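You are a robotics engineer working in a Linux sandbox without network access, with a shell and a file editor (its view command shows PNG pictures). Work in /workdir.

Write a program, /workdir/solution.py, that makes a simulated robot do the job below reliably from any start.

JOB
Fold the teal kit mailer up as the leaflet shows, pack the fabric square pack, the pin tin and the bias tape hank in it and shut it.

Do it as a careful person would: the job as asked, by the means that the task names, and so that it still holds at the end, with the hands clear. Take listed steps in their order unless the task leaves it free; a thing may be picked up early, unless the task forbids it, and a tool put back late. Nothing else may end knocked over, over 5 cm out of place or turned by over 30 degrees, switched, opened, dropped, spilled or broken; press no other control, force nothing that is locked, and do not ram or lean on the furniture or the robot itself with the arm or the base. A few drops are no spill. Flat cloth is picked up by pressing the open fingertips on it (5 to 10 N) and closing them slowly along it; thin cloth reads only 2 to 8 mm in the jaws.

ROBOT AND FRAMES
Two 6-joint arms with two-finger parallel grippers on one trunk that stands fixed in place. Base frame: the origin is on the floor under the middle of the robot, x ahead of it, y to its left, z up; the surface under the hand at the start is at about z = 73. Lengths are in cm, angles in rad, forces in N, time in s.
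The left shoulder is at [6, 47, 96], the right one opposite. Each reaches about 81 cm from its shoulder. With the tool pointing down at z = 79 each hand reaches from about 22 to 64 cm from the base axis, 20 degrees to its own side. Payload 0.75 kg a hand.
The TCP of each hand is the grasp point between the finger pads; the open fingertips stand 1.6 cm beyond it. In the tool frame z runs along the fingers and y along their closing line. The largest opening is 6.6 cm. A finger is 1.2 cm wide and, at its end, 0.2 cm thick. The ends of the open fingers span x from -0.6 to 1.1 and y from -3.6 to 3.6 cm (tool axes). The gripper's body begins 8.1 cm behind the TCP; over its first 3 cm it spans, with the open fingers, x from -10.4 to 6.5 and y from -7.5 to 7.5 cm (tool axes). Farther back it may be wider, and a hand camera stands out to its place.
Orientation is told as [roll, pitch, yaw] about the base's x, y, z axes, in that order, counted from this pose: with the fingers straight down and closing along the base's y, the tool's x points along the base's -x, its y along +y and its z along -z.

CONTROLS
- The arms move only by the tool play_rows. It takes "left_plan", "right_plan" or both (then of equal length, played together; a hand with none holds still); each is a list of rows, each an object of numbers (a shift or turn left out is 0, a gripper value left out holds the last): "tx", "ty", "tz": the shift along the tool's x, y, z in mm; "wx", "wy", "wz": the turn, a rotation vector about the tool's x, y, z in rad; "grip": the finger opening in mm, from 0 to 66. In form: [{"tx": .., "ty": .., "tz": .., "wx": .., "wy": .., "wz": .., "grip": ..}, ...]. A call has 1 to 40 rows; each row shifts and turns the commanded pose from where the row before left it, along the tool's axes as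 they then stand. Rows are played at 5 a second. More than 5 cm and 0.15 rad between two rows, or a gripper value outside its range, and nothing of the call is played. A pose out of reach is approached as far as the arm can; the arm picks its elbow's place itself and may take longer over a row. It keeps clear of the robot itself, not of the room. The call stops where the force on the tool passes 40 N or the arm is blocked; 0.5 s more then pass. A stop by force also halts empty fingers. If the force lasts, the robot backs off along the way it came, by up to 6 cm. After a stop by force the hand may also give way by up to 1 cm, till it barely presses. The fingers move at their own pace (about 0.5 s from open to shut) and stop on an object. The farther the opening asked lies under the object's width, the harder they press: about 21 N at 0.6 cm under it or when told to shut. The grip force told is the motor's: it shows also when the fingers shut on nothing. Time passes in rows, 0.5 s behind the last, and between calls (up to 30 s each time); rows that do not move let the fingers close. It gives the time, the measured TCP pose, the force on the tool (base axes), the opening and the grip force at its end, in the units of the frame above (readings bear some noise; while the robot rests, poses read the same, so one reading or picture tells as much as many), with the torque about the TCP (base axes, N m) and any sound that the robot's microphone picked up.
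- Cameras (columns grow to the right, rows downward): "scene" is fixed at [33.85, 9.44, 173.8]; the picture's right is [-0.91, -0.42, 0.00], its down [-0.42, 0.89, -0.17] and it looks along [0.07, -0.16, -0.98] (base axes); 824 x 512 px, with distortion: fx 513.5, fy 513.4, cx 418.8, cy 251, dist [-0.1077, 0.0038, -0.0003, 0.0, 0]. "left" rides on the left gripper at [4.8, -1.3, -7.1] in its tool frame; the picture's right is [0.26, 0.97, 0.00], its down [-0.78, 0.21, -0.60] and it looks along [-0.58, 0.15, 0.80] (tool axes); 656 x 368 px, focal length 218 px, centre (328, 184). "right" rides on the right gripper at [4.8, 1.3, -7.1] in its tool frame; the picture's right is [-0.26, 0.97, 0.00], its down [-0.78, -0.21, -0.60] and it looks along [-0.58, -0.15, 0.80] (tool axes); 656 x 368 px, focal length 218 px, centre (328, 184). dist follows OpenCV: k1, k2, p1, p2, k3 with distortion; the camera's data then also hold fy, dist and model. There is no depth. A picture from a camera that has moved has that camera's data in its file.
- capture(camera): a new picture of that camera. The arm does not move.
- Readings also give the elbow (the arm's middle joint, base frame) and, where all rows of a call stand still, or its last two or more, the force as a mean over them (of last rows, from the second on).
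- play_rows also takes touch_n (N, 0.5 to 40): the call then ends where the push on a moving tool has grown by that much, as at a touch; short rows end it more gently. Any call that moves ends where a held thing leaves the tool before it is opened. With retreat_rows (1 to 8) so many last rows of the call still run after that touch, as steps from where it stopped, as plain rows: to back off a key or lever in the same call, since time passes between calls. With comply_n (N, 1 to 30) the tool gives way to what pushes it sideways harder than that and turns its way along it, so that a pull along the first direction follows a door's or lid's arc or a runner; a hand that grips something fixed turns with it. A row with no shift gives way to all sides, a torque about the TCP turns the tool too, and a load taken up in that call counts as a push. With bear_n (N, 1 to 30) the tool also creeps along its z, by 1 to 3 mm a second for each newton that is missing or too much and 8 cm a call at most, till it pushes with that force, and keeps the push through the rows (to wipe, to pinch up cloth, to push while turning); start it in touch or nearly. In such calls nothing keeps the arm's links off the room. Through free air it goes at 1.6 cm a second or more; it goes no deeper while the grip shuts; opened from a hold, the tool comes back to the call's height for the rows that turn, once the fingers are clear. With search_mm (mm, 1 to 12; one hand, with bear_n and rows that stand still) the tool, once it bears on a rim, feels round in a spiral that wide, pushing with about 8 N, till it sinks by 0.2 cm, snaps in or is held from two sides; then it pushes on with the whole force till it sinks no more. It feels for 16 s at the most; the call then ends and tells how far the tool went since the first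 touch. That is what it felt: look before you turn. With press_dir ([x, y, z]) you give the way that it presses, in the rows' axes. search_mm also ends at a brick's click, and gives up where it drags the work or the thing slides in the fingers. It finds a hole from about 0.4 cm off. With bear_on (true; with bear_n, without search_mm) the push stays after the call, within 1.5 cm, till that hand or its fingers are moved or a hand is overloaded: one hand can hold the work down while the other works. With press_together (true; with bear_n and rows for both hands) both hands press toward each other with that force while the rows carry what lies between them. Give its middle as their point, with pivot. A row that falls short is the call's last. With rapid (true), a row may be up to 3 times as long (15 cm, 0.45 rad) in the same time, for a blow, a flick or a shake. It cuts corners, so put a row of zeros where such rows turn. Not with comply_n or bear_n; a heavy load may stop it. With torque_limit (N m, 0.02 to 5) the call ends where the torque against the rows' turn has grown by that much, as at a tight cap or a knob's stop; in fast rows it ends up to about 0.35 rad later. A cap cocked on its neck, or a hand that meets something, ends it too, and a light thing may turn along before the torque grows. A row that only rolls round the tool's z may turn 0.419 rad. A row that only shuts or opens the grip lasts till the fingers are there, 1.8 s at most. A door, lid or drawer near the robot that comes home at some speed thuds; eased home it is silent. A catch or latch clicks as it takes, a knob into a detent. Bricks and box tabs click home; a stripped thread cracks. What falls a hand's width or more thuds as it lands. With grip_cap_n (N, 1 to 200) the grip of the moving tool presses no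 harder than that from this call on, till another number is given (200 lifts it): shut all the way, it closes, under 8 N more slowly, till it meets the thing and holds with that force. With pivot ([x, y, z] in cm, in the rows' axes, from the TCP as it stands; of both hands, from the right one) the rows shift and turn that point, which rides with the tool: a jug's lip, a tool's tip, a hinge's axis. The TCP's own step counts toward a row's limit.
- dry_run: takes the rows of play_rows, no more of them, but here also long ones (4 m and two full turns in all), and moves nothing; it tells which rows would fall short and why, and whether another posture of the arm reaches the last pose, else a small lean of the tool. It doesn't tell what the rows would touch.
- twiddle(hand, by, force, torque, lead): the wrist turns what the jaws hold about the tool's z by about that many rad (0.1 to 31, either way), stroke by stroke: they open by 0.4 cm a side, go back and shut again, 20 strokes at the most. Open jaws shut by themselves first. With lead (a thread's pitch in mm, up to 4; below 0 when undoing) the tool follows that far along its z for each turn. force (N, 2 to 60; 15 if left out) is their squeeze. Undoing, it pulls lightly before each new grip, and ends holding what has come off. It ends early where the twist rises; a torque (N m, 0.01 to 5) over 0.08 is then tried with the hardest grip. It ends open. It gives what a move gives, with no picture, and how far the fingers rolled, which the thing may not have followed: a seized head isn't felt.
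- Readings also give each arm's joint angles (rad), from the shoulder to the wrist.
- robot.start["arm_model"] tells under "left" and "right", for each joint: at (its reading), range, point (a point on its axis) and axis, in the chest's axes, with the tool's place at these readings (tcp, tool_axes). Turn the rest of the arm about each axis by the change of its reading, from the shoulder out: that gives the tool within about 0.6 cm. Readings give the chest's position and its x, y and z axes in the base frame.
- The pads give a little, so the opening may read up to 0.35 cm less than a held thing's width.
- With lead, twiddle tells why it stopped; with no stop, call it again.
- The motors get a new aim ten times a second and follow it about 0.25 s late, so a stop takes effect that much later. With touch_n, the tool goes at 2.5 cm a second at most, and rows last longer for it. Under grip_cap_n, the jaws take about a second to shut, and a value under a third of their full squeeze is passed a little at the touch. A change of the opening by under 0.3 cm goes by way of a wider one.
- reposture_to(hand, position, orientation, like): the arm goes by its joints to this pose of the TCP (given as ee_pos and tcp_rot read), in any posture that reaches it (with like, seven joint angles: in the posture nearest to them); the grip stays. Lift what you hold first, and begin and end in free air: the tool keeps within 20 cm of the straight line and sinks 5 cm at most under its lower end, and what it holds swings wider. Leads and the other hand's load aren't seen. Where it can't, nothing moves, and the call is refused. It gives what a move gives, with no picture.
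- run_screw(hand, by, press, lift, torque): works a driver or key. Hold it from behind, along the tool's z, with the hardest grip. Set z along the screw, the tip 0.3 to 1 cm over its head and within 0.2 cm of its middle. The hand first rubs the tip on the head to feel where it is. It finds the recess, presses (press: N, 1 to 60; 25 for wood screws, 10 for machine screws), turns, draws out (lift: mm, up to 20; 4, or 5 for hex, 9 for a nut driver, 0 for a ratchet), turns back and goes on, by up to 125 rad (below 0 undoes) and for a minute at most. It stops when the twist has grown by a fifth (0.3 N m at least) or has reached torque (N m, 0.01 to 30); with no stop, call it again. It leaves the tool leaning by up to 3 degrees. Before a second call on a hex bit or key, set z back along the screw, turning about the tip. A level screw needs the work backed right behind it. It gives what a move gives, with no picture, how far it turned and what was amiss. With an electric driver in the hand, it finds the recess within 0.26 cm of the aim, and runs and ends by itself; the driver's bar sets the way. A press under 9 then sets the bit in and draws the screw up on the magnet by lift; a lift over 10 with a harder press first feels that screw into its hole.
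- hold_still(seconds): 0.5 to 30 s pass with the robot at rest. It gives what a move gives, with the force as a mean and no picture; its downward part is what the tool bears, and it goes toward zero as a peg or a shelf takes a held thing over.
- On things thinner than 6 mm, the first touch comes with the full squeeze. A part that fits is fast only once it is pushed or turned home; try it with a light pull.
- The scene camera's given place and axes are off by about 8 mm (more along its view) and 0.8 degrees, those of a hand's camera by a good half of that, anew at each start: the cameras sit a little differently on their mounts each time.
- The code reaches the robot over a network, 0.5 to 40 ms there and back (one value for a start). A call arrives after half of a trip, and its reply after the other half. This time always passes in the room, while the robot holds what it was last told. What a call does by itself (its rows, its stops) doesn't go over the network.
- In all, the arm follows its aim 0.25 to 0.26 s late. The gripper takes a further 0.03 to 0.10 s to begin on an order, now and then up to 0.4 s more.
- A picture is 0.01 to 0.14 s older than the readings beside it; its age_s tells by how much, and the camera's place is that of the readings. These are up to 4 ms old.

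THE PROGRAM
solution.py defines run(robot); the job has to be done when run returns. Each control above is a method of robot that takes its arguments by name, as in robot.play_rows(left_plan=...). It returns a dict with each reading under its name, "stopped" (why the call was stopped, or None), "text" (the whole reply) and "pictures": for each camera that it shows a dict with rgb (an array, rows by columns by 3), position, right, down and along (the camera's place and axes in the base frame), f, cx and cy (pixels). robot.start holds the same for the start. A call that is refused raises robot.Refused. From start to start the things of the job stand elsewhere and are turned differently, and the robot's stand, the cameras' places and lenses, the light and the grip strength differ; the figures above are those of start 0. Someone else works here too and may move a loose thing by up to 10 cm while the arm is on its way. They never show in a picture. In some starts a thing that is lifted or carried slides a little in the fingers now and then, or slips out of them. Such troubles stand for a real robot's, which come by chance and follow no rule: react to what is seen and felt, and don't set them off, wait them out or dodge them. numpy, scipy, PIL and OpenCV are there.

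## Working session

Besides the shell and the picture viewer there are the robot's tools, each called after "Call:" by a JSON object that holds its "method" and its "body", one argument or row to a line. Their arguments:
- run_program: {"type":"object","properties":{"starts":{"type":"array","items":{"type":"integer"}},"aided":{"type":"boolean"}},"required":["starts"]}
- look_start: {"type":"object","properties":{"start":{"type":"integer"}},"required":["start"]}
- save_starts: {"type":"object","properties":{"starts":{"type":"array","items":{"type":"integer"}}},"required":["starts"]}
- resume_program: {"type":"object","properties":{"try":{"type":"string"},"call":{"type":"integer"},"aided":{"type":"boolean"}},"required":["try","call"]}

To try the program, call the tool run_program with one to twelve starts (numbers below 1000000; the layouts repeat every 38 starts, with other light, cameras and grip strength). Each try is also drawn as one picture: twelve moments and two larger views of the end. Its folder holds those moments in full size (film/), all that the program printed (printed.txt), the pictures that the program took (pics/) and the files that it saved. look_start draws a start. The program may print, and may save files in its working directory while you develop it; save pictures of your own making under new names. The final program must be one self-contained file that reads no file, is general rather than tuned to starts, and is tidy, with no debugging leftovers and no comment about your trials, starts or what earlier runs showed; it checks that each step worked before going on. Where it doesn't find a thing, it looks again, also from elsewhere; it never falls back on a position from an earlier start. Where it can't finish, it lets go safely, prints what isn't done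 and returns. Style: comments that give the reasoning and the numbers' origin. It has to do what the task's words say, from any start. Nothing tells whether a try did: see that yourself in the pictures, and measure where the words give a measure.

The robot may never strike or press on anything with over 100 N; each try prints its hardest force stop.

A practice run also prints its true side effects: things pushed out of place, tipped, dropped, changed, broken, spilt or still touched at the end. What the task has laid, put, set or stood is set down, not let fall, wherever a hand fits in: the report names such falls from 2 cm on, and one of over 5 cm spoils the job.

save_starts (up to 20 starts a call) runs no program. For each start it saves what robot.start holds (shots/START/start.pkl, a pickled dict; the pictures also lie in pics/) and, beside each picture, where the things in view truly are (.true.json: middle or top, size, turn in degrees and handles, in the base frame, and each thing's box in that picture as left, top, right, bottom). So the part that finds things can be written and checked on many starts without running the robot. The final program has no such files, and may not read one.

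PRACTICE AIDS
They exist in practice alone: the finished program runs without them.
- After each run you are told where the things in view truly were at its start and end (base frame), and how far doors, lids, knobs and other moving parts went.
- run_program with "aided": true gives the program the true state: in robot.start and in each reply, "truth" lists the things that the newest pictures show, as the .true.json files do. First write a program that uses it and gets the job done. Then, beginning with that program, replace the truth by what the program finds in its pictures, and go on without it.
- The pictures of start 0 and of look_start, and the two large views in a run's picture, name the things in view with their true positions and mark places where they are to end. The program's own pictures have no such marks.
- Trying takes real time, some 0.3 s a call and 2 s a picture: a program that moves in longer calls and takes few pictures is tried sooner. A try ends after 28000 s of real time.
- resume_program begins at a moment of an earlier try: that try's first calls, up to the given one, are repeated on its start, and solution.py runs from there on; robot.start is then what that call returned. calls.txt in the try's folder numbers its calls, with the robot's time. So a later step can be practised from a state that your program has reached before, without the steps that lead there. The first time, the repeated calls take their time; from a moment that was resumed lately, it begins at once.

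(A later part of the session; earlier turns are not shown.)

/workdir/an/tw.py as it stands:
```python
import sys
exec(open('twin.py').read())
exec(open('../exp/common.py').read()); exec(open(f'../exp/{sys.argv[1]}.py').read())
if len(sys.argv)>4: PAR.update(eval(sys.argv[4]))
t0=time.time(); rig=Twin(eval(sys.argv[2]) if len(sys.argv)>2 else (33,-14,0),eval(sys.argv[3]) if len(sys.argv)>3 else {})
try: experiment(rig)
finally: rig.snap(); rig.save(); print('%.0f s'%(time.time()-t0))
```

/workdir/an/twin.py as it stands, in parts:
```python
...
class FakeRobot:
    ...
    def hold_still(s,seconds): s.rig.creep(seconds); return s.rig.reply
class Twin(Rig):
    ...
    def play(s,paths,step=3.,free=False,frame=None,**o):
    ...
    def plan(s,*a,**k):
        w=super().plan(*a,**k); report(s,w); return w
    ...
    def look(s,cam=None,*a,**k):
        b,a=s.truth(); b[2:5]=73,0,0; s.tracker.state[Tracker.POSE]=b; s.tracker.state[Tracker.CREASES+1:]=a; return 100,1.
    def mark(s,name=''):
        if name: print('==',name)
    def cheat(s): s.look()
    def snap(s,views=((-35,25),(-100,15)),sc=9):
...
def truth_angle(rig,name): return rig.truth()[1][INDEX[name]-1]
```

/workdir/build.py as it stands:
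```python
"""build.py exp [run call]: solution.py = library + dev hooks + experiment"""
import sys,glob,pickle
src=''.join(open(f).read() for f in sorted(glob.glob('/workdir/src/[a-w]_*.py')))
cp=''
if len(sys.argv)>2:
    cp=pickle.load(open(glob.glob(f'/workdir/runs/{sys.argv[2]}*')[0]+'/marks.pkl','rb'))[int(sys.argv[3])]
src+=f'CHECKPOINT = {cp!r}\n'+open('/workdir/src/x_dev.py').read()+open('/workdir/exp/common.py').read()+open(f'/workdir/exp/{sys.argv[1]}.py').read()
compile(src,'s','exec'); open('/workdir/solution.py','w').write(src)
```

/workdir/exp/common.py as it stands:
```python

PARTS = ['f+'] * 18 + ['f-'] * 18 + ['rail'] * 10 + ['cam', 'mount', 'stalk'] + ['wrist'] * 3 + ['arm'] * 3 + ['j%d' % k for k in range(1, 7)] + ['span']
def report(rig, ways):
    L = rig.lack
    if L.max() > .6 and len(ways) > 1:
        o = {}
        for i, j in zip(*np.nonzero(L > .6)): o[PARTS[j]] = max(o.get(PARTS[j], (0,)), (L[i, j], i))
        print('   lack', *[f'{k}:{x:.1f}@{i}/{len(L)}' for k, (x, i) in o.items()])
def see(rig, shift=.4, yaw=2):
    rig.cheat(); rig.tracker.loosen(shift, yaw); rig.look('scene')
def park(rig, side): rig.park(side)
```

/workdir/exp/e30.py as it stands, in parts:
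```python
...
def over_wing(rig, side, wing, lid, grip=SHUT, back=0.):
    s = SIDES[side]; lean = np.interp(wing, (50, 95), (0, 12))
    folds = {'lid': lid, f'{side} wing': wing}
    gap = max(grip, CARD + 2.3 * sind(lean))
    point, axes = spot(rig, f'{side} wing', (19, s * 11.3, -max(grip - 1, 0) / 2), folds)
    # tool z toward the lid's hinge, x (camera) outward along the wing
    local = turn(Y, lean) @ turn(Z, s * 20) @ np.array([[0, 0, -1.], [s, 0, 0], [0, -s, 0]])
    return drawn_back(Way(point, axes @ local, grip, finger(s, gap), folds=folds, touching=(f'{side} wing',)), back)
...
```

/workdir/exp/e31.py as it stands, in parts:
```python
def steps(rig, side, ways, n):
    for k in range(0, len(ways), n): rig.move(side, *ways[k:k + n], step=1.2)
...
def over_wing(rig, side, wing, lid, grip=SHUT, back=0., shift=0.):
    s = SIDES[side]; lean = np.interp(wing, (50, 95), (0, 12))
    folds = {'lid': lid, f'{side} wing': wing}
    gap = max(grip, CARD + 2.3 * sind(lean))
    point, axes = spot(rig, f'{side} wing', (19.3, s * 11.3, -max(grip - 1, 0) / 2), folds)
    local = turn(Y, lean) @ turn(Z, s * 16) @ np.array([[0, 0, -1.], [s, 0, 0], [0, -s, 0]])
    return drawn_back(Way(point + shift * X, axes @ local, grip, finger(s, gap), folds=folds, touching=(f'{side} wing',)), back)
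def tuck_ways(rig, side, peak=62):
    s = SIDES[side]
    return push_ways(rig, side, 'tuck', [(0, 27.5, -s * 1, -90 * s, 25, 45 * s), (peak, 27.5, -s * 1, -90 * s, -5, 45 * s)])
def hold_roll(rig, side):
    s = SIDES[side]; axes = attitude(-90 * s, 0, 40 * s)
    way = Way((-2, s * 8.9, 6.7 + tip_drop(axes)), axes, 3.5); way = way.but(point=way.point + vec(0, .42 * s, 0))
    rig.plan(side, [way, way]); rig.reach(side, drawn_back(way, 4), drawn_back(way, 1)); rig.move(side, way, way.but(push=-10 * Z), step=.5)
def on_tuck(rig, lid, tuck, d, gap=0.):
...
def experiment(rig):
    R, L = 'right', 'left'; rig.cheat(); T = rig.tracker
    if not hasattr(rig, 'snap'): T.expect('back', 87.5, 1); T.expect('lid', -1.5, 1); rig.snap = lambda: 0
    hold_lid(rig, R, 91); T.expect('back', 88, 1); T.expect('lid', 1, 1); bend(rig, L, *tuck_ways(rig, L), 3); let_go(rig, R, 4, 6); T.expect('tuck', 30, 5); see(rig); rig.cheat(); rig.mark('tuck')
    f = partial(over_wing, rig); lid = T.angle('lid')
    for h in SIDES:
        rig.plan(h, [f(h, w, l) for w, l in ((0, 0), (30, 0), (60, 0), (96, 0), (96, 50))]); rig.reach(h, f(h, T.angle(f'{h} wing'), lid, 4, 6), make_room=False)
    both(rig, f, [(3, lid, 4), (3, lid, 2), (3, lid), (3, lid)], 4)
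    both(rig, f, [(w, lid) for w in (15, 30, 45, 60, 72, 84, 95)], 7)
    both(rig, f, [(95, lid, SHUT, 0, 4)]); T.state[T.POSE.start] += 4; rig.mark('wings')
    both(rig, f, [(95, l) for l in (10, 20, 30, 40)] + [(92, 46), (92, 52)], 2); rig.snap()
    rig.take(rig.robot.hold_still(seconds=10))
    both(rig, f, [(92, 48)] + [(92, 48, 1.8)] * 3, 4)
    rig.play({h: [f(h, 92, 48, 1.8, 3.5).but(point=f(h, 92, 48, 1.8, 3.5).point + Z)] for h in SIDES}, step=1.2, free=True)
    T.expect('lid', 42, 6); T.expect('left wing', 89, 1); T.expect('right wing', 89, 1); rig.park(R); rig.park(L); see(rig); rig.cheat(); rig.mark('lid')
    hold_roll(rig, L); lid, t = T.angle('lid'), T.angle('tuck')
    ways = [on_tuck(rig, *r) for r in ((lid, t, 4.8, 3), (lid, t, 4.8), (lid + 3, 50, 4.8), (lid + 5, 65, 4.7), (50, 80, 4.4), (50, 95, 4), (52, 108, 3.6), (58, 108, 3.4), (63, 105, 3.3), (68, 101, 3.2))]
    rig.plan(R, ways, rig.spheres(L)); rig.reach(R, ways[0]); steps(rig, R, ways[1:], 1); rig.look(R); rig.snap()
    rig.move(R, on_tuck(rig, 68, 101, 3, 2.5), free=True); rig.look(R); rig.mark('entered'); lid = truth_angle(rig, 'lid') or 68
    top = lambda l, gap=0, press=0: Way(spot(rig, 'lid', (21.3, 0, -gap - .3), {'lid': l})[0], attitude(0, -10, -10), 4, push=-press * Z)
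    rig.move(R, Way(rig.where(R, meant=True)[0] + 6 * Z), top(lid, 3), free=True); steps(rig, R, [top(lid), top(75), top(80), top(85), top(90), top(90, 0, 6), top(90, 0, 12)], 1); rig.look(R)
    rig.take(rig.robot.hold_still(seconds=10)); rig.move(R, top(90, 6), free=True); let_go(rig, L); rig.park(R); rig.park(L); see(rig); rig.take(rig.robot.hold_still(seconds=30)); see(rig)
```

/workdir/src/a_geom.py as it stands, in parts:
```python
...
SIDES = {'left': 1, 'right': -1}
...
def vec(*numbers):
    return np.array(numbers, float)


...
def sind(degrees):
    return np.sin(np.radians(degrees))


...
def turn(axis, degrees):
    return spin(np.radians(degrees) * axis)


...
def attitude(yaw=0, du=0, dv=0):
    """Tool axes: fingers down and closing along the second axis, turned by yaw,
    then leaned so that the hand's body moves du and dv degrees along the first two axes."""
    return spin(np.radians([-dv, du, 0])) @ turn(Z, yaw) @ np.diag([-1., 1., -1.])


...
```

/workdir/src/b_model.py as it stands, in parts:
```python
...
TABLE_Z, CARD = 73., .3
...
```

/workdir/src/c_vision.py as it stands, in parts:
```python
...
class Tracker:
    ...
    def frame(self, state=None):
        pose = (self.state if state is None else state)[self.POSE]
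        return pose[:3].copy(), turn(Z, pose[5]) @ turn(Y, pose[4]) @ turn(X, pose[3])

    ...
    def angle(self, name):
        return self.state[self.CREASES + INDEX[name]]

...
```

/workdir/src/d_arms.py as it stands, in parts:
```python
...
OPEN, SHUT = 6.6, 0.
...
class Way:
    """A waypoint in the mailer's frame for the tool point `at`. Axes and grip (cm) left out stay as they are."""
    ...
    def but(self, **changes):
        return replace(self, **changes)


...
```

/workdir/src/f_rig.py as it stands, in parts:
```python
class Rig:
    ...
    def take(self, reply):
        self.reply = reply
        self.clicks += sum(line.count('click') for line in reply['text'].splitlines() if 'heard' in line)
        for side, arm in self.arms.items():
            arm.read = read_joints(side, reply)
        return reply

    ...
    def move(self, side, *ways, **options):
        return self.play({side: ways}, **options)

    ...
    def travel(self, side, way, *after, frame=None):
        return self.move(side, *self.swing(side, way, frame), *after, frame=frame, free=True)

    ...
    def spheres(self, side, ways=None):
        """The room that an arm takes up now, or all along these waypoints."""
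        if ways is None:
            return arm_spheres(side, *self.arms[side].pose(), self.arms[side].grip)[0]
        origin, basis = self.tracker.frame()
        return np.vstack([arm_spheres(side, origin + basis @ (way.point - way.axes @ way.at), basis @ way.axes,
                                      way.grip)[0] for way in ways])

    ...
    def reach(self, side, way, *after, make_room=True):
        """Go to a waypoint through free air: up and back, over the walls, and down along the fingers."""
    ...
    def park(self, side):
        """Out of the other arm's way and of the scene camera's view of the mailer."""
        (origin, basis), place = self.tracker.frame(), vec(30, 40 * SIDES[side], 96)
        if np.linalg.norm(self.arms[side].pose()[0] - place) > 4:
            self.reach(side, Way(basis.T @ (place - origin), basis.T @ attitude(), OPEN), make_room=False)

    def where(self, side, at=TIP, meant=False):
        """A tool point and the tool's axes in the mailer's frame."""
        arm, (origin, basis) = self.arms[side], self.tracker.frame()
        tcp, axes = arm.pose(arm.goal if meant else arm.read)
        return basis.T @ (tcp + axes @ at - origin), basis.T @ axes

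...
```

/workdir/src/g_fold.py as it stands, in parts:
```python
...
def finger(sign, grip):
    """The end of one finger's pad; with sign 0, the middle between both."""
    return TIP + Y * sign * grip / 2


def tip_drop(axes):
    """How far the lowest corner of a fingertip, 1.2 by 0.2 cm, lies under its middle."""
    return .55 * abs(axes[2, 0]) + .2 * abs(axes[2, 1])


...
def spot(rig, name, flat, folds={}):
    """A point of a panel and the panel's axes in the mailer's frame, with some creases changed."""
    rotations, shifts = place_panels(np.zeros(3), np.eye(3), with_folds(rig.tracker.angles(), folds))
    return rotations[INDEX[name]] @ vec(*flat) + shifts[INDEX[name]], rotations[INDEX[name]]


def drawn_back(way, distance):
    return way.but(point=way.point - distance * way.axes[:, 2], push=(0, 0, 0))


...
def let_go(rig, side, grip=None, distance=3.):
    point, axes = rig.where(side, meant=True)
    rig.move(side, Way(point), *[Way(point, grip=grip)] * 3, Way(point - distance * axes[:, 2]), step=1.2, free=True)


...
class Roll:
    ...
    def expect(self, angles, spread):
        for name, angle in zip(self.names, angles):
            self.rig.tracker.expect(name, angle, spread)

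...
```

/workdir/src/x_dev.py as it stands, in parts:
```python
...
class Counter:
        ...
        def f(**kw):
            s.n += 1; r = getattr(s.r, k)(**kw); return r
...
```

```bash
cd /workdir; python - <<'E'
s=open('exp/e31.py').read()
s=s.replace("def tuck_ways(rig, side, peak=62)","def tuck_ways(rig, side, peak=68)").replace("(peak, 27.5, -s * 1, -90 * s, -5, 45 * s)","(peak, 27.5, -s * 1, -90 * s, -15, 30 * s)").replace("25, 45 * s), (peak","25, 40 * s), (peak")
s=s.replace("point + shift * X","point + shift * vec(1, .8, 0)").replace("SHUT, 0, 4)]); T.state[T.POSE.start] += 4;","SHUT, 0, 6)]); T.state[T.POSE.start:T.POSE.start + 2] += 6 * (T.frame()[1] @ vec(1, .8, 0))[:2];")
a=s.index("    rig.take(rig.robot.hold_still(seconds=10))\n    both"); b=s.index("hold_roll(rig, L); lid")
s=s[:a]+'''    def release(h):
        w = f(h, 92, 52, 1.8, 3.5); rig.move(h, *[f(h, 92, 52, 1.8)] * 3, w.but(point=w.point + Z), w.but(point=w.point + vec(1, 4 * SIDES[h], 7)), step=1.2, free=True)
    T.expect('lid', 50, 3); T.expect('left wing', 89, 1); T.expect('right wing', 89, 1)
    top = lambda l, gap=0, press=0: Way(spot(rig, 'lid', (21, -3, -gap - .3), {'lid': l})[0], attitude(90, 0, -30), SHUT, push=-press * Z, folds={'lid': l}, touching=('lid',))
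    release(R); rig.plan(R, [top(50), top(50)], rig.spheres(L)); rig.reach(R, top(50, 3), top(50), make_room=False); release(L)
    steps(rig, R, [top(l) for l in (58, 66, 74, 82)], 2); rig.mark('pressed')
    '''+s[b:].replace("hold_roll(rig, L); lid, t =","hold_roll(rig, L); rig.take(rig.robot.hold_still(seconds=10)); rig.move(R, top(70), top(58), top(46), top(46, 3), step=1.2, free=True); T.expect('lid', 50, 8); see(rig); rig.cheat(); rig.mark('lid')\n    lid, t =")
s=s.replace("rig.reach(side, drawn_back(way, 4), drawn_back(way, 1))","rig.reach(side, drawn_back(way, 4), drawn_back(way, 1), make_room=False)")
s=s.replace("(lid + 3, 50, 4.8), (lid + 5, 65, 4.7)","(lid + 2, 50, 4.8), (50, 65, 4.7)")
open('exp/e31.py','w').write(s)
E
cd an; python tw.py e31 "(33,-13,0)" "{$(cat box.txt)}"; cd ..; python build.py e31 073 256
```

```text
1 l -3.0,53.0,23.0 F 0,0,-0 F=86 B=88 LFE=90 LBE=90 LO=89 LT=80 LI=100 RFE=90 RBE=90 RO=89 RT=79 RI=100 |33.0 -13.0 -0.0 y-0 t0|  
2 r 8.7,-16.2,15.2 F -0,0,-0  
3 r 5.5,-7.2,10.8 F -0,-0,-0 B=91  r.f>L r.f>RW 
4 r 5.5,-7.2,10.8 F -0,0,8  r.f>L r.f>RW 
5 l 9.2,2.0,24.5 F -0,-0,-0  r.f>L r.f>RW 
6 l 2.3,-1.0,20.0 F 1,0,2 T=55 |32.7 -13.1 -0.0 y0 t0|  l.f>T r.f>L r.f>RW  l:LIMIT j2 -4
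7 l 5.4,2.1,25.7 F 0,0,0 T=24  l.f>T r.f>L r.f>RW 
8 r 5.4,-12.7,13.0 F -0,-0,0 |33.0 -13.0 -0.0 y-0 t0|  r.f>L r.f>RW 
== tuck
9 l 7.7,13.0,19.6 F -0,-0,-0  
10 r 7.7,-13.0,19.6 F -0,0,-0  
11 l 5.9,11.3,13.8 F 0,-0,0 r 5.9,-11.3,13.8 F -0,0,0 B=88 LW=3 RW=3  l.f>LW r.f>RW 
12 l 2.8,7.9,13.8 F -0,-1,-0 r 2.9,-7.9,13.9 F 0,1,1 LW=99 RW=98 |32.6 -13.0 -0.0 y-0 t0|  l.f>LW r.f>RW 
13 l 8.8,12.7,13.8 F 0,-1,-0 r 8.8,-3.2,13.9 F 0,2,0 |38.6 -8.2 0.0 y-1 t0|  l.f>LW r.f>RW 
== wings
14 l 0.5,7.9,12.4 F 0,-1,-0 r 0.5,-7.9,12.5 F 0,2,1 B=92 L=16 |39.2 -8.2 0.0 y-0 t0|  l.f>LW r.f>RW 
15 l -1.2,7.9,10.2 F -0,-2,-0 r -1.2,-7.9,10.4 F 0,2,1 L=37  l.f>LW r.f>RW 
16 l -1.8,8.1,8.7 F 0,-1,-0 r -1.8,-8.1,8.8 F 0,1,1 L=49 LW=95 RW=95  l.f>LW r.f>RW  r:LIMIT j5 -0
17 r -3.3,-10.8,15.2 F 7,25,-18 L=46 LW=88 RW=88 |37.0 -14.3 5.0 y-8 t21|  l.f>LW r.f>RT r.f>RW r.rail>T  r:LIMIT j5 0
18 r -0.6,-3.0,12.8 F -0,0,-0 L=50 LW=92 |37.8 -9.7 1.1 y-9 t7|  l.f>LW r.f>RW 
19 l -4.0,13.2,17.0 F 0,0,0 L=37 LW=88 |37.8 -9.1 -0.0 y-9 t0|  r.f>L 
20 r -2.1,-3.0,10.9 F 0,0,2 L=54  r.f>L 
21 r -3.0,-3.0,8.6 F -0,0,2 L=74 |37.6 -9.2 -0.0 y-9 t0|  r.f>L 
== pressed
22 l -2.0,10.0,7.9 F -0,-0,-0  r.f>L 
23 l -2.0,9.3,6.2 F 0,0,1  l.f>LO r.f>L 
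24 r 1.9,-3.0,15.3 F 0,0,0 L=57  l.f>LO r.f>L 
== lid
25 r -8.3,-2.0,16.4 F 0,0,-0  l.f>LO 
26 r -8.7,-2.0,13.4 F -0,0,-0  l.f>LO 
27 r -8.8,-2.0,10.5 F -0,-0,1 L=63 T=38 |37.9 -9.3 -0.0 y-8 t0|  l.f>LO r.f>T 
28 r -7.5,-2.0,11.4 F -0,-0,0 T=28 |38.6 -9.3 -0.0 y-7 t0|  l.f>LO r.f>T 
29 r -6.8,-2.0,10.8 F -0,-0,1 T=35 |39.0 -9.3 -0.0 y-7 t0|  r.f>T 
30 r -5.9,-2.0,10.3 F -0,-0,1 |39.9 -9.3 -0.0 y-6 t0|  r.f>T 
31 r -5.2,-2.0,9.9 F -0,-0,1 L=67 |40.6 -9.3 -0.0 y-5 t0|  r.f>T 
32 r -5.4,-2.0,9.0 F 0,-0,1 L=71  r.f>T 
33 r -5.7,-2.0,8.2 F 0,-0,1 L=73 |40.6 -9.3 0.2 y-5 t2|  r.f>T 
34 r -6.0,-2.0,7.4 F 0,-0,1 L=77 T=32  r.f>T 
35 r -8.5,-2.0,7.9 F -0,0,0 T=28 |41.1 -9.4 -0.0 y-3 t0|  r.f>T 
== entered
36 r -3.0,-0.0,11.9 F -0,0,1 L=63 T=24 |42.3 -9.1 -0.0 y-3 t0|  r.f>T 
37 r -3.6,-0.0,9.0 F -0,-0,1 L=78 |42.7 -9.0 -0.0 y-3 t0|  r.f>T 
38 r -3.5,-0.0,9.1 F -0,-0,0  r.f>T 
39 r -3.6,-0.0,8.4 F 0,-0,1 L=81  r.f>T 
40 r -3.8,-0.0,7.6 F 0,-0,1 L=85  r.f>T 
41 r -3.8,-0.0,7.2 F 0,-0,5 T=14  r.f>T 
42 r -3.8,-0.1,7.1 F 0,-1,10 L=88 T=5  r.f>T 
43 r -3.9,-0.2,7.1 F -0,-2,16 |42.7 -9.2 0.2 y-3 t2|  r.f>T 
44 r -4.0,-0.0,12.6 F 0,0,0 L=69 T=24 |42.8 -9.2 -0.0 y-3 t0|  
45 l -6.3,11.9,9.3 F -0,0,0  
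46 r -11.2,-31.3,23.0 F 0,0,-0  
47 l -15.1,48.6,23.0 F 0,-0,-0 L=67  
72 s
```

```bash
cd /workdir; cat > exp/e31.py <<'E'
def steps(rig, side, ways, n):
    for k in range(0, len(ways), n): rig.move(side, *ways[k:k + n], step=1.2)
def both(rig, make, rows, n=1, **k):
    for i in range(0, len(rows), n): rig.play({h: [make(h, *r) for r in rows[i:i + n]] for h in SIDES}, step=1.2, **k)
def over_wing(rig, side, wing, lid, grip=SHUT, back=0., shift=0., lean=None):
    s = SIDES[side]; lean = np.interp(wing, (50, 95), (0, 10)) if lean is None else lean
    folds = {'lid': lid, f'{side} wing': wing}
    gap = max(grip, CARD + 2 * sind(lean))
    point, axes = spot(rig, f'{side} wing', (19, s * 12.3, -max(grip - 1, 0) / 2), folds)
    local = turn(Y, lean) @ turn(Z, s * 25) @ np.array([[0, 0, -1.], [s, 0, 0], [0, -s, 0]])
    return drawn_back(Way(point + shift * vec(1, .8, 0), axes @ local, grip, finger(s, gap), folds=folds, touching=(f'{side} wing',)), back)
def on_roll(rig, side):
    s = SIDES[side]; axes = attitude(-40 * s, -35, 35 * s)
    return Way((-3.5, s * 9.2, 6.7 + tip_drop(axes)), axes, SHUT)
def on_tuck(rig, lid, tuck, d, gap=0.):
    folds = {'lid': lid, 'tuck': tuck}
    way = Way((0, 0, 0), attitude(0, -22, -25), SHUT, folds=folds, touching=('tuck',))
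    point, axes = spot(rig, 'tuck', (23.05 + d, -2, -gap), folds)
    return way.but(point=point - axes[:, 2] * (.55 * abs(way.axes[:, 0] @ axes[:, 2]) + .2 * abs(way.axes[:, 1] @ axes[:, 2])))
def experiment(rig):
    R, L = 'right', 'left'; rig.cheat(); T = rig.tracker
    if not hasattr(rig, 'snap'): T.expect('back', 87.5, 1); T.expect('lid', -1.5, 1); rig.snap = lambda: 0
    f = partial(over_wing, rig); lid = T.angle('lid')
    for h in SIDES:
        rig.plan(h, [f(h, w, l) for w, l in ((0, 0), (30, 0), (60, 0), (96, 0), (96, 45))]); rig.reach(h, f(h, T.angle(f'{h} wing'), lid, 4, 6), make_room=False)
    both(rig, f, [(3, lid, 4), (3, lid, 2), (3, lid), (3, lid)], 4)
    both(rig, f, [(w, lid) for w in (15, 30, 45, 60, 72, 84, 94)], 7)
    both(rig, f, [(94, lid, SHUT, 0, 7)]); T.state[T.POSE.start:T.POSE.start + 2] += 7 * (T.frame()[1] @ vec(1, .8, 0))[:2]; rig.mark('wings')
    both(rig, f, [(94, l) for l in (10, 20, 30, 38)] + [(92, 45)], 2); rig.snap()
    T.expect('lid', 44, 3); T.expect('left wing', 90, 1); T.expect('right wing', 89, 1)
    def leave(h, lean):
        w = f(h, 90, 45, 1.2, 3.3, lean=lean); return [w, w.but(point=w.point + vec(0, 5 * SIDES[h], 0))]
    rig.play({R: [f(R, 91, 45, 1.2)] * 2 + leave(R, 10), L: [f(L, 91, 45, lean=8), f(L, 91, 45, lean=5), f(L, 91, 45, lean=2), f(L, 91, 45, lean=0)]}, step=1.2); rig.mark('right free')
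    ways = [on_tuck(rig, *r) for r in ((45, 0, 4.8, 3), (45, 0, 4.8), (45, 17, 4.8), (45, 34, 4.8), (45, 50, 4.8))]
    rig.plan(R, ways, rig.spheres(L)); rig.reach(R, ways[0], make_room=False); rig.look(R); steps(rig, R, ways[1:], 1); T.expect('tuck', 50, 3); rig.snap(); rig.mark('tuck 50')
    way = on_roll(rig, L); rig.plan(L, [way, way], rig.spheres(R))
    rig.move(L, *[f(L, 90, 45, 1.2, lean=0)] * 3, *leave(L, 0), drawn_back(way, 2.5), drawn_back(way, 1), step=1.2); rig.look(L); way = on_roll(rig, L); rig.move(L, way, way.but(push=-10 * Z), step=.5); rig.mark('held')
    ways = [on_tuck(rig, *r) for r in ((45, 65, 4.7), (47, 80, 4.4), (49, 95, 4), (52, 108, 3.6), (58, 108, 3.4), (63, 105, 3.3), (68, 101, 3.2))]
    rig.plan(R, ways, rig.spheres(L)); steps(rig, R, ways, 1); rig.look(R); rig.snap()
    rig.move(R, on_tuck(rig, 68, 101, 3, 2.5), free=True); rig.look(R); rig.mark('entered'); lid = truth_angle(rig, 'lid') or 68
    top = lambda l, gap=0, press=0: Way(spot(rig, 'lid', (21.3, 0, -gap - .3), {'lid': l})[0], attitude(0, -10, -10), 4, push=-press * Z)
    rig.move(R, Way(rig.where(R, meant=True)[0] + 6 * Z), top(lid, 3), free=True); steps(rig, R, [top(lid), top(75), top(80), top(85), top(90), top(90, 0, 6), top(90, 0, 12)], 1); rig.look(R)
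    rig.take(rig.robot.hold_still(seconds=10)); rig.move(R, top(90, 6), free=True); let_go(rig, L); T.expect('lid', 88, 5); T.expect('tuck', 88, 3); rig.park(R); rig.park(L); see(rig); rig.take(rig.robot.hold_still(seconds=30)); see(rig)
E
cd an; python tw.py e31 "(33,-13,0)" "{$(cat box.txt)}"; cd ..; python build.py e31 073 256
```

```text
1 l 8.1,14.8,18.9 F -0,-0,-0 F=86 B=88 LFE=90 LBE=90 LO=89 LT=79 LI=100 RFE=90 RBE=90 RO=89 RT=79 RI=100 |33.2 -13.0 -0.0 y-1 t0|  
   lack f+:0.6@4/5
2 r 8.1,-14.8,18.9 F -0,0,-0  
3 l 6.1,12.3,13.5 F -0,-0,0 r 6.1,-12.3,13.5 F 0,0,0 LW=3 RW=3  l.f>LW r.f>RW 
4 l 2.1,7.9,13.7 F 0,-2,0 r 2.1,-7.9,13.7 F 0,2,1 LW=97 RW=96 |32.8 -12.9 -0.0 y-1 t0|  l.f>LW r.f>RW 
5 l 9.1,13.5,13.6 F 0,-2,-0 r 9.1,-2.3,13.7 F 0,2,0 |39.6 -7.3 -0.0 y-1 t0|  l.f>LW r.f>RW 
== wings
6 l -0.1,7.9,11.9 F -0,-2,-0 r -0.1,-7.9,12.0 F 0,2,1 B=92 L=16 |40.4 -7.4 -0.0 y-1 t0|  l.f>LW r.f>RW 
7 l -1.5,7.9,9.8 F -0,-2,-0 r -1.5,-7.9,9.9 F 0,2,1 L=34  l.f>LW r.f>RW 
8 l -1.9,8.0,8.8 F -0,-2,-0 r -1.9,-8.0,9.0 F 0,2,2 L=41  l.f>LW r.f>RW 
9 r -4.9,-13.9,10.1 F -0,-0,0 l -1.9,8.3,9.0 F 0,-0,1 LW=91 RW=88  l.f>LW r.f>RW  r:LIMIT j5 -4
== right free
   lack j6:1.4@0/13
10 r -2.2,-2.0,20.7 F 0,0,-0  l.f>LW 
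11 r -4.3,-2.0,18.6 F -0,-0,-0  l.f>LW 
12 r -5.3,-2.0,17.7 F 1,0,1 T=12  l.f>LW r.f>T 
13 r -6.0,-2.0,16.4 F 1,0,2 T=28  l.f>LW r.f>T 
14 r -6.3,-2.0,15.0 F 1,0,2 T=46  l.f>LW r.f>T 
== tuck 50
15 l -4.0,9.7,7.8 F 0,-0,-0 L=46 T=34 |40.7 -7.5 -0.0 y0 t0|  r.f>T 
16 l -3.4,9.2,7.0 F 1,-0,9 T=30  l.f>LT r.f>T 
== held
17 r -7.0,-2.0,12.7 F -0,-0,1 L=56 T=35 |41.2 -7.4 -0.0 y2 t0|  l.f>LT r.f>T 
18 r -6.6,-2.0,11.5 F -0,-0,1 L=61 |41.9 -7.0 -0.0 y5 t0|  l.f>LT r.f>T  r:LIMIT j4 2
19 r -5.8,-2.0,10.6 F -0,-0,1 L=65 T=32 |42.5 -6.5 -0.0 y10 t0|  l.f>LT r.f>T  r:LIMIT j4 0 r:PITCH 12
20 r -5.2,-2.0,10.0 F -0,-1,1 L=68 |43.0 -6.1 -0.0 y13 t0|  l.f>LT r.f>T  r:LIMIT j4 -0 r:PITCH 11
21 r -5.4,-2.1,9.0 F -0,-1,1 L=73  l.f>LT r.f>T  r:LIMIT j4 -2 r:PITCH 9
22 r -5.7,-2.0,8.2 F 0,-0,1 L=76 T=28  l.f>LT r.f>T  r:LIMIT j4 -4 r:PITCH 8
23 r -6.0,-2.0,7.4 F 0,-0,1 L=79  l.f>LT r.f>T  r:LIMIT j4 -5 r:PITCH 7
24 r -8.5,-2.0,7.9 F -0,0,0 T=22 LW=88  l.f>LT r.f>T  r:LIMIT j4 -5 r:PITCH 6
== entered
25 r -3.2,-0.0,11.5 F 0,0,-0 L=71 T=18  l.f>LT 
26 r -3.6,-0.0,8.6 F -0,-0,1 L=79  l.f>LT r.f>L 
27 r -3.5,-0.0,9.1 F -0,-0,0 L=76  l.f>LT r.f>L 
28 r -3.6,-0.0,8.5 F 1,-0,1 L=80  l.f>LT r.f>L 
29 r -3.7,-0.0,7.7 F 0,-0,1 L=85  l.f>LT r.f>L 
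30 r -3.8,-0.0,7.2 F 1,-0,5 L=88 T=10  l.f>LT r.f>L 
31 r -3.8,-0.0,7.1 F 1,-0,10 T=5  l.f>LT r.f>L 
32 r -3.8,-0.0,7.0 F 1,-0,15 T=-1  l.f>LT r.f>L 
33 r -4.0,0.0,12.6 F -0,-0,0 L=78 T=18  l.f>LT 
34 l -4.9,10.9,9.1 F -0,0,0  l.f>LT 
35 r -20.7,-29.7,23.0 F 0,-0,-0  
36 l -1.6,47.9,23.0 F 0,0,-0  
39 s
```

```bash
cd /workdir; python - <<'E'
s=open('exp/e31.py').read()
a=s.index('def on_roll'); b=s.index('def experiment')
s=s[:a]+'''def on_roll(rig, side):
    s = SIDES[side]; axes = attitude(-90 * s, 0, 40 * s)
    return Way((-1, s * 9.3, 6.7 + tip_drop(axes)), axes, 5.6)
def on_tuck(rig, lid, tuck, d, gap=0., grip=4.4):
    """front fingertip on the tuck; the rear one comes to lie on the lid"""
    folds = {'lid': lid, 'tuck': tuck}
    front = spot(rig, 'tuck', (23.05 + d, 0, -gap), folds)[0]
    rear = np.array([spot(rig, 'lid', (23.05 - k, 0, -gap - .1), folds)[0] for k in np.arange(.5, 6, .1)])
    rear = rear[np.abs(np.linalg.norm(rear - front, axis=1) - grip).argmin()] - front
    lean = max(22, np.degrees(np.arctan2(rear[2], rear[0])))
    axes = turn(Y, -lean) @ attitude(90, 0, -25)
    normal = spot(rig, 'tuck', (0, 0, 0), folds)[1][:, 2]
    return Way(front - normal * .55 * abs(axes[:, 0] @ normal), axes, grip, finger(1, grip), folds=folds, touching=('tuck', 'lid'))
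'''+s[b:]
a=s.index("    way = on_roll(rig, L); rig.plan"); b=s.index("    ways = [on_tuck(rig, *r) for r in ((45, 65")
s=s[:a]+'''    rig.take(rig.robot.hold_still(seconds=8)); rig.move(R, on_tuck(rig, 45, 42, 4.8), on_tuck(rig, 45, 34, 4.8), step=1.2); T.expect('tuck', 34, 3)
    rig.move(L, *[f(L, 90, 45, 1.2, lean=0)] * 3, *leave(L, 0), step=1.2); way = on_roll(rig, L); rig.plan(L, [way, way], rig.spheres(R))
    rig.reach(L, drawn_back(way, 3), drawn_back(way, 1), make_room=False); rig.look(L); way = on_roll(rig, L); rig.move(L, way, way.but(push=-14 * Z), step=.5); rig.mark('held')
'''+s[b:]
s=s.replace("((45, 65, 4.7), (47, 80, 4.4)","((45, 50, 4.8), (45, 65, 4.7), (47, 80, 4.4)")
s=s.replace("on_tuck(rig, 68, 101, 3, 2.5), free","on_tuck(rig, 68, 101, 3.2, .2, 5.5), drawn_back(on_tuck(rig, 68, 101, 3.2, .2, 5.5), 4), free").replace("Way(rig.where(R, meant=True)[0] + 6 * Z), ","").replace("attitude(0, -10, -10), 4, push","attitude(90, 0, -25), SHUT, push")
open('exp/e31.py','w').write(s)
E
cd an; python tw.py e31 "(33,-13,0)" "{$(cat box.txt)}" | tail -n +9; cd ..; python build.py e31 073 256
```

```text
7 l -1.5,7.9,9.8 F -0,-2,-0 r -1.5,-7.9,9.9 F 0,2,1 L=34  l.f>LW r.f>RW 
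8 l -1.9,8.0,8.8 F -0,-2,-0 r -1.9,-8.0,9.0 F 0,2,2 L=41  l.f>LW r.f>RW 
9 r -4.9,-13.9,10.1 F -0,-0,0 l -1.9,8.3,9.0 F 0,-0,1 LW=91 RW=88  l.f>LW r.f>RW  r:LIMIT j5 -4
== right free
   lack j6:1.4@0/16
10 r -2.5,-0.0,20.4 F 0,0,-0  l.f>LW 
11 r -4.7,-0.0,18.3 F 0,-0,0  l.f>LW r.f>T 
12 r -5.5,0.0,17.4 F 1,0,2 T=13  l.f>LW r.f>T 
13 r -6.1,0.0,16.3 F 1,0,2 T=29  l.f>LW r.f>T 
14 r -6.4,0.0,15.0 F 1,0,2 T=46  l.f>LW r.f>T 
== tuck 50
15 r -7.2,0.0,15.3 F 1,0,1 T=41  l.f>LW r.f>T 
16 l -5.6,13.4,9.4 F -0,0,0 L=44 T=37  r.f>T 
17 l -1.0,10.0,7.9 F -0,-0,-0  r.f>T 
18 l -0.9,9.4,6.4 F 1,1,7 L=47 T=29 |40.5 -7.7 -0.0 y-1 t0|  l.f>LT r.f>T 
== held
19 r -7.4,-0.0,14.1 F -0,-0,1 L=50 T=36  l.f>LO l.f>LT r.f>T 
20 r -7.1,-0.0,12.9 F -0,-0,1 L=56 T=31 |41.0 -7.9 -0.0 y0 t0|  l.f>LO r.f>T 
21 r -6.5,-0.0,11.5 F -0,-0,1 L=62 LW=88 |41.9 -8.1 -0.0 y-0 t0|  r.f>T  r:LIMIT j4 2
22 r -5.7,-0.0,10.5 F -0,-0,1 L=66 |43.1 -8.1 -0.0 y-0 t0|  r.f>T  r:LIMIT j4 1
23 r -4.9,-0.0,9.9 F -0,-0,1 L=69 |43.9 -8.1 -0.0 y-0 t0|  r.f>T  r:LIMIT j4 -0 r:PITCH 11
24 r -5.1,-0.0,9.0 F -0,-0,1 L=73  r.f>T  r:LIMIT j4 2
25 r -5.4,-0.0,8.2 F 0,-0,1 L=76  r.f>T  r:LIMIT j4 -2 r:PITCH 9
26 r -5.7,-0.0,7.4 F -0,-0,1 L=79 T=28 |43.9 -8.1 0.3 y0 t3|  r.f>T  r:LIMIT j4 -2 r:PITCH 9
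27 r -7.2,-1.7,10.6 F -0,-0,0 L=73 T=19 |46.6 -8.3 -0.0 y3 t0|  r.f>T  r:LIMIT j4 -3 r:PITCH 9
== entered
28 r -2.6,-0.0,12.3 F 0,0,0  
29 r -3.4,-0.0,9.5 F -0,0,-0  
30 r -3.4,-0.0,9.2 F 0,-0,1  r.f>L 
31 r -3.6,-0.0,8.4 F 0,-0,1 L=79  r.f>L 
32 r -3.7,0.0,7.7 F 0,0,1 L=84  r.f>L 
33 r -3.8,0.0,7.0 F 0,0,3 L=88 T=15  r.f>L 
34 r -3.8,0.0,6.9 F 0,0,8 T=5  r.f>L 
35 r -3.8,0.0,6.8 F 0,0,13 T=2  r.f>L 
36 r -4.0,-0.0,12.6 F -0,0,0 L=78 T=19  r.f>L 
37 l -6.5,12.3,9.3 F 0,0,0  
38 r -17.9,-30.9,23.0 F 0,-0,-0  
39 l -14.4,49.0,23.0 F 0,-0,-0  
49 s
```

```bash
cd /workdir; sed -i 's/axes = attitude(-90 \* s, 0, 40 \* s)/axes = attitude(-90 * s, 0, 52 * s)/; s/Way((-1, s \* 9.3, 6.7/Way((-1, s * 8.6, 6.7/; s/turn(Y, -lean) @ attitude(90, 0, -25)/turn(Y, -lean) @ attitude(90, 0, 0)/' exp/e31.py
cd an; python tw.py e31 "(33,-13,0)" "{$(cat box.txt)}" | tail -n +14; cd ..; python build.py e31 073 256
```

```text
10 r -2.6,-0.0,20.3 F 0,0,-0  l.f>LW 
11 r -4.7,-0.0,18.3 F 0,-0,-0  l.f>LW r.f>T 
12 r -5.6,0.0,17.3 F 1,0,2 T=13  l.f>LW r.f>T 
13 r -6.2,0.0,16.1 F 0,0,2 T=30  l.f>LW r.f>T 
14 r -6.4,0.0,14.7 F 0,0,2 T=47  l.f>LW r.f>T 
== tuck 50
15 r -7.2,0.0,15.1 F 1,0,1 T=41  l.f>LW r.f>T 
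16 l -5.6,13.4,9.4 F -0,0,0 L=44 T=37  l.f>LW r.f>T 
17 l -1.0,9.4,7.8 F -0,-0,-0 T=30 |39.8 -7.6 0.4 y0 t4|  l.motor>right:mount l.mount>right:finger1 r.f>T  l:PLATE 1.0
18 l -0.8,8.5,7.0 F 3,-1,13 T=26 |38.9 -8.1 -0.0 y-5 t0|  l.f>LT r.f>T 
== held
19 r -7.3,0.1,13.8 F 0,1,1 L=51 T=30  l.f>LT r.f>T 
20 r -7.0,-0.0,12.7 F -0,-0,1 L=56 |39.4 -8.0 -0.0 y-3 t0|  l.f>LT r.f>T 
21 r -6.4,-0.0,11.3 F -1,-0,1 L=64 T=26 LW=88 |39.7 -7.9 -0.0 y-2 t0|  l.f>LT r.f>T 
22 r -5.5,-0.0,10.4 F -0,-0,1 L=69 T=22  l.f>LT r.f>T 
23 r -4.8,-0.0,9.8 F -0,-0,1 L=72 T=19 |40.0 -8.0 -0.0 y-0 t0|  l.f>LT r.f>L r.f>T 
24 r -4.9,-0.0,8.9 F -0,-0,1 L=76  l.f>LO l.f>LT r.f>L r.f>T 
25 r -5.2,-0.0,8.1 F 0,-0,1 L=81  l.f>LO l.f>LT r.f>L r.f>T 
26 r -5.5,-0.0,7.3 F 0,-0,1 L=85 |39.8 -8.3 -0.0 y-2 t0|  l.f>LO l.f>LT r.f>L r.f>T 
27 r -7.2,0.0,10.9 F -0,-0,0 L=78 |39.3 -9.1 -0.0 y-4 t0|  l.f>LO r.f>L 
== entered
28 r -3.0,0.0,11.6 F 0,-0,-0  l.f>LO 
29 r -3.6,0.0,8.7 F -0,-0,-0  l.f>LO 
30 r -3.5,0.0,9.1 F 0,-0,0  l.f>LO 
31 r -3.6,-0.0,8.4 F 0,0,1  l.f>LO r.f>L 
32 r -3.7,-0.0,7.6 F 0,0,1 L=84  l.f>LO r.f>L 
33 r -3.8,-0.0,7.0 F 1,0,3 L=88 T=15  l.f>LO r.f>L 
34 r -3.8,0.0,6.9 F 1,0,8 T=5  l.f>LO r.f>L 
35 r -3.8,0.0,6.8 F 1,0,13 T=2  l.f>LO r.f>L 
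36 r -4.0,0.0,12.6 F -0,-0,0 L=78 T=19  l.f>LO r.f>L 
37 l -1.4,12.4,9.0 F -0,0,0  
38 r -6.9,-31.6,23.0 F 0,0,-0  
39 l -13.0,48.2,23.0 F -0,-0,-0  
39 s
```

```bash
cd /workdir; python - <<'E'
s=open('exp/e31.py').read()
s=s.replace("attitude(-90 * s, 0, 52 * s)","attitude(90 * s, 0, 48 * s)").replace("(19, s * 12.3,","(19, s * 11.6,").replace("turn(Z, s * 25)","turn(Z, s * 20)")
a=s.index("    ways = [on_tuck(rig, *r) for r in ((45, 0"); b=s.index("    rig.plan(R, ways, rig.spheres(L)); steps(rig, R, ways, 1); rig.look(R); rig.snap()")
s=s[:a]+'''    g = partial(beside_tuck, rig); lid = T.angle('lid')
    rig.plan(R, [g(lid, 0), g(72, 0), g(48, 85)], rig.spheres(L)); rig.reach(R, g(lid, 0, 4, 5), make_room=False); rig.look(R); lid, t = T.angle('lid'), T.angle('tuck')
    rig.move(R, g(lid, t, 4), g(lid, t, 2), g(lid, t), g(lid, t), step=1.2); rig.mark('pinched')
    rig.move(L, *[f(L, 90, 45, 1.2, lean=0)] * 3, *leave(L, 0), step=1.2); way = on_roll(rig, L); rig.plan(L, [way, way], rig.spheres(R))
    rig.reach(L, drawn_back(way, 3), drawn_back(way, 1), make_room=False); rig.look(L); way = on_roll(rig, L); rig.move(L, way, way.but(push=-14 * Z), step=.5); rig.mark('held')
    steps(rig, R, [g(l, 0) for l in (54, 63, 72)], 3); rig.take(rig.robot.hold_still(seconds=10))
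    steps(rig, R, [g(*r) for r in ((64, 10), (56, 25), (50, 40), (48, 55), (48, 70), (48, 85))], 2); rig.take(rig.robot.hold_still(seconds=10))
    rig.move(R, g(48, 70), g(48, 52), *[g(48, 50, 2)] * 3, g(48, 50, 2, 5), step=1.2, free=True); T.expect('lid', 48, 4); T.expect('tuck', 50, 5); rig.look(R); rig.cheat(); rig.mark('bent')
    lid, t = T.angle('lid'), T.angle('tuck'); rig.reach(R, on_tuck(rig, lid, t, 4.8, 3), make_room=False); rig.look(R); rig.cheat(); lid, t = T.angle('lid'), T.angle('tuck')
    ways = [on_tuck(rig, *r) for r in ((lid, t, 4.8), (lid, 65, 4.7), (48, 80, 4.4), (49, 95, 4), (52, 108, 3.6), (58, 108, 3.4), (63, 105, 3.3), (68, 101, 3.2))]
'''+s[b:]
s=s.replace("def experiment",'''def beside_tuck(rig, lid, tuck, grip=SHUT, back=0.):
    folds = {'lid': lid, 'tuck': tuck}
    point, axes = spot(rig, 'tuck', (26.3, -6.1, CARD / 2), folds)
    return drawn_back(Way(point, axes @ np.array([[1., 0, 0], [0, 0, 1], [0, -1, 0]]), grip, folds=folds, touching=('tuck',)), back)
def experiment''')
open('exp/e31.py','w').write(s)
E
cd an; python tw.py e31 "(33,-13,0)" "{$(cat box.txt)}" | tail -n +9; cd ..; python build.py e31 073 256
```

```text
8 l -1.4,8.1,9.3 F -0,-2,-0 r -1.3,-8.1,9.4 F 0,2,1 L=41  l.f>LW r.f>RW 
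9 r -4.3,-14.0,10.8 F -0,-0,0 l -1.3,8.3,9.4 F 0,-0,1 LW=91 RW=89  l.f>LW r.f>RW 
== right free
10 r -3.6,-11.1,17.2 F 0,0,-0  l.f>LW r.rail>T 
11 r -4.5,-6.1,16.7 F -0,-0,-0  l.f>LW r.f>T 
== pinched
12 l -5.0,13.4,10.2 F -0,0,0 T=4 |39.7 -7.4 -0.0 y0 t0|  l.f>LW r.f>T 
13 l -1.0,9.4,7.8 F -0,-0,-0 L=33 LW=88 |39.0 -7.4 0.5 y0 t5|  l.f>T r.f>T 
14 l -0.9,8.6,7.0 F 0,0,13 T=11 |37.3 -7.5 0.1 y-0 t1|  l.f>LT r.f>L r.f>T 
== held
15 r -8.2,-6.2,10.7 F 0,-1,1 L=68 T=4 LW=93 |37.0 -7.4 -0.0 y-2 t0|  l.f>LT l.f>LW r.f>T 
16 r -7.1,-6.3,12.7 F -0,-1,-0 L=56 T=25  l.f>LT l.f>LW r.f>L r.f>T 
17 r -6.2,-6.4,12.8 F -1,-3,0 L=52 T=51 LW=89 |37.3 -7.3 0.0 y1 t0|  l.f>LT l.f>LW r.f>L r.f>T 
18 r -5.3,-6.5,11.3 F 0,-4,-1 L=73 T=59 |38.7 -8.2 1.5 y9 t9|  l.f>L l.f>LT l.f>LW r.f>RW r.f>T 
19 r -6.2,-11.1,13.1 F 0,-0,-0 L=62 T=28 |37.2 -8.4 1.2 y2 t8|  l.f>L l.f>LT l.f>LW r.f>T 
== bent
20 r -9.3,0.0,14.4 F 0,-0,-0 L=52 |36.9 -10.9 -0.0 y-1 t0|  l.f>LT 
21 r -8.1,0.0,14.0 F 0,-0,0  
22 r -7.6,-0.0,11.1 F -0,-0,1 L=59 T=43 |37.9 -10.9 -0.0 y-1 t0|  r.f>T 
23 r -6.5,-0.0,11.0 F -0,-0,1 T=41 |39.1 -10.9 -0.0 y-1 t0|  r.f>T 
24 r -5.5,-0.0,10.4 F -0,-0,1 L=62 |40.1 -10.9 -0.0 y-1 t0|  r.f>T 
25 r -4.7,-0.0,9.8 F -0,-0,1 |40.9 -10.9 -0.0 y-1 t0|  r.f>T 
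26 r -4.9,-0.0,8.9 F -0,-0,1 L=68  r.f>T 
27 r -5.2,-0.0,8.1 F -0,-0,1 L=71  r.f>T 
28 r -5.5,-0.0,7.3 F -0,-0,1 L=74 |40.9 -10.9 0.3 y-1 t3|  r.f>T 
29 r -7.2,0.0,10.9 F -0,-0,0 L=67 T=28 |44.3 -11.0 -0.0 y-1 t0|  r.f>T 
== entered
30 r -2.0,0.0,13.1 F 0,-0,0  
31 r -3.0,-0.0,10.3 F 0,-0,0  r.f>L 
32 r -3.4,0.0,9.2 F 0,0,1 L=74  r.f>L 
33 r -3.6,0.0,8.5 F 0,0,1 L=79  r.f>L 
34 r -3.7,0.0,7.7 F 1,0,1 L=84  r.f>L 
35 r -3.8,0.0,7.0 F 1,0,3 L=87 T=21  r.f>L 
36 r -3.8,0.0,6.9 F 1,0,8 T=10  r.f>L 
37 r -3.8,0.0,6.9 F 1,0,14 T=5  r.f>L 
38 r -4.0,-0.0,12.6 F -0,0,0 L=78 T=28  
39 l -6.7,14.3,9.1 F -0,0,0  
40 r -13.5,-29.4,23.0 F 0,0,-0  
41 l -15.6,50.6,23.0 F -0,-0,-0 |44.1 -10.9 -0.0 y-2 t0|  
51 s
```

```bash
cd /workdir; python - <<'E'
s=open('exp/e31.py').read()
s=s.replace("attitude(90 * s, 0, 48 * s)","attitude(-90 * s, 0, 52 * s)")
s=s.replace("rig.reach(L, drawn_back(way, 3), drawn_back(way, 1), make_room=False)","rig.travel(L, drawn_back(way, 6), drawn_back(way, 1))")
s=s.replace("attitude(90, 0, 0)\n","attitude(-90, 0, 0)\n").replace("axes, grip, finger(1, grip), folds","axes, grip, finger(-1, grip), folds").replace("attitude(90, 0, -25), SHUT, push","attitude(-90, -20, 0), SHUT, push")
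open('exp/e31.py','w').write(s)
E
cd an; python tw.py e31 "(33,-13,0)" "{$(cat box.txt)}" | tail -n +12; cd ..; python build.py e31 073 256
```

```text
10 r -3.6,-11.1,17.2 F 0,0,-0  l.f>LW r.rail>T 
11 r -4.5,-6.1,16.7 F -0,-0,-0  l.f>LW r.f>T 
== pinched
12 l -5.0,13.4,10.2 F -0,0,0 T=4 |39.7 -7.4 -0.0 y0 t0|  l.f>LW r.f>T 
13 l -1.0,9.4,7.8 F 0,-0,-0 T=1 |39.9 -8.2 0.4 y-3 t3|  l.f>T l.rail>T r.f>T 
14 l -0.9,8.8,7.1 F 2,1,13 |39.9 -8.5 0.5 y-3 t3|  l.f>LT l.f>LW r.f>T 
== held
15 r -8.2,-6.1,10.7 F 0,-0,1 L=71 |39.3 -8.8 0.1 y-7 t1|  l.f>LT l.f>LW r.f>T 
16 r -7.1,-6.1,12.7 F -0,-0,-1 L=57 T=23  l.f>LT l.f>LW r.f>T 
17 r -6.2,-6.3,12.8 F -0,-2,0 L=51 T=52 |39.3 -8.6 -0.0 y-7 t0|  l.f>LT l.f>LW r.f>T 
18 r -5.2,-6.2,11.2 F 1,-1,-2 L=56 T=77 |39.9 -8.3 0.0 y-3 t0|  l.f>LT l.f>LW r.f>RW r.f>T 
19 r -6.2,-11.1,13.1 F -0,-0,0 L=46 T=37 |39.4 -8.6 -0.0 y-5 t0|  l.f>LT l.f>LW r.f>T 
== bent
20 r -7.2,-0.0,17.6 F 0,-0,0 B=85 L=23 T=47 LW=54 RW=48 |37.4 -9.1 -0.0 y-17 t0|  l.f>LT l.f>LW r.f>T 
21 r -1.3,-0.0,19.2 F 0,0,0 T=37  l.f>LT l.f>LW r.f>T  r:LIMIT j5 -1
22 r -1.7,0.0,17.8 F -0,-0,-0  l.f>LT  r:LIMIT j5 -2
23 r -5.0,0.0,12.6 F -1,0,2 T=110 LW=51 |36.9 -9.1 -0.0 y-20 t0|  l.f>LT l.f>LW r.f>T  r:LIMIT j5 -14
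24 r -4.2,0.0,11.8 F -1,1,2 T=121 |37.1 -9.0 -0.0 y-19 t0|  l.f>LT r.f>T  r:LIMIT j5 -17
25 r -3.6,0.0,11.0 F -1,0,1 T=135 LW=56 |37.5 -9.0 -0.0 y-17 t0|  l.f>LT l.f>LW r.f>T  r:LIMIT j5 -13
26 r -3.9,0.0,10.1 F -1,0,0 L=20 T=128 |37.9 -9.0 -0.0 y-14 t0|  l.f>LT r.f>T  r:LIMIT j5 -10
27 r -4.3,-0.0,9.4 F -1,0,0 L=16 T=107 LW=59 |38.4 -8.9 -0.0 y-12 t0|  l.f>LT l.f>LW r.f>T  r:LIMIT j5 -11
28 r -4.6,-0.0,8.6 F -0,0,-0 T=71  l.f>LT l.f>LW  r:LIMIT j5 -15
29 r -6.3,0.0,12.3 F -0,0,0 LW=55  l.f>LT l.f>LW  r:LIMIT j5 -6
== entered
30 r 8.2,0.0,16.2 F -0,0,0 L=-17 T=48 LW=49 |39.1 -8.7 -0.0 y-7 t0|  l.f>LT r.f>T  r:LIMIT j5 -1
31 r 5.3,-0.0,15.8 F -1,-0,0 L=-8 T=59 LW=54 |39.5 -8.6 -0.0 y-5 t0|  l.f>LT r.f>T 
32 r -2.3,-0.0,10.2 F -0,-0,-0 L=18 T=72 |38.0 -9.1 -0.0 y-14 t0|  l.f>LT l.f>LW r.f>T  r:LIMIT j5 -4
33 r -2.6,-0.0,9.4 F -0,-0,-0  l.f>LT l.f>LW r.f>T  r:LIMIT j5 -5
34 r -2.8,0.0,8.6 F -0,-0,-0 L=20 |37.7 -9.1 -0.0 y-16 t0|  l.f>LT l.f>LW  r:LIMIT j5 -6
35 r -3.0,0.0,7.8 F -0,0,-0 T=75  l.f>LT l.f>LW  r:LIMIT j5 -6
36 r -3.0,0.0,7.2 F -0,0,0 T=80 LW=57  l.f>LT l.f>LW r.f>T r.rail>T  r:LIMIT j5 -6
37 r -3.0,0.0,6.7 F -0,0,0 T=86  l.f>LT l.f>LW r.rail>T  r:LIMIT j5 -6
38 r -2.4,0.0,13.7 F -0,0,0 T=70  l.f>LT l.f>LW r.f>T  r:LIMIT j5 -6
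39 l -1.5,11.9,9.0 F -0,0,0 LW=51 |38.2 -9.4 -0.0 y-15 t0|  l.f>LT l.f>LW r.f>T 
   lack j6:1.6@0/20
40 r 0.8,-31.8,23.0 F -0,-0,-0 L=25 LW=44 RW=43 |38.5 -9.5 -0.0 y-15 t0|  
41 l -20.5,45.3,23.0 F -0,-0,-0  
50 s
```

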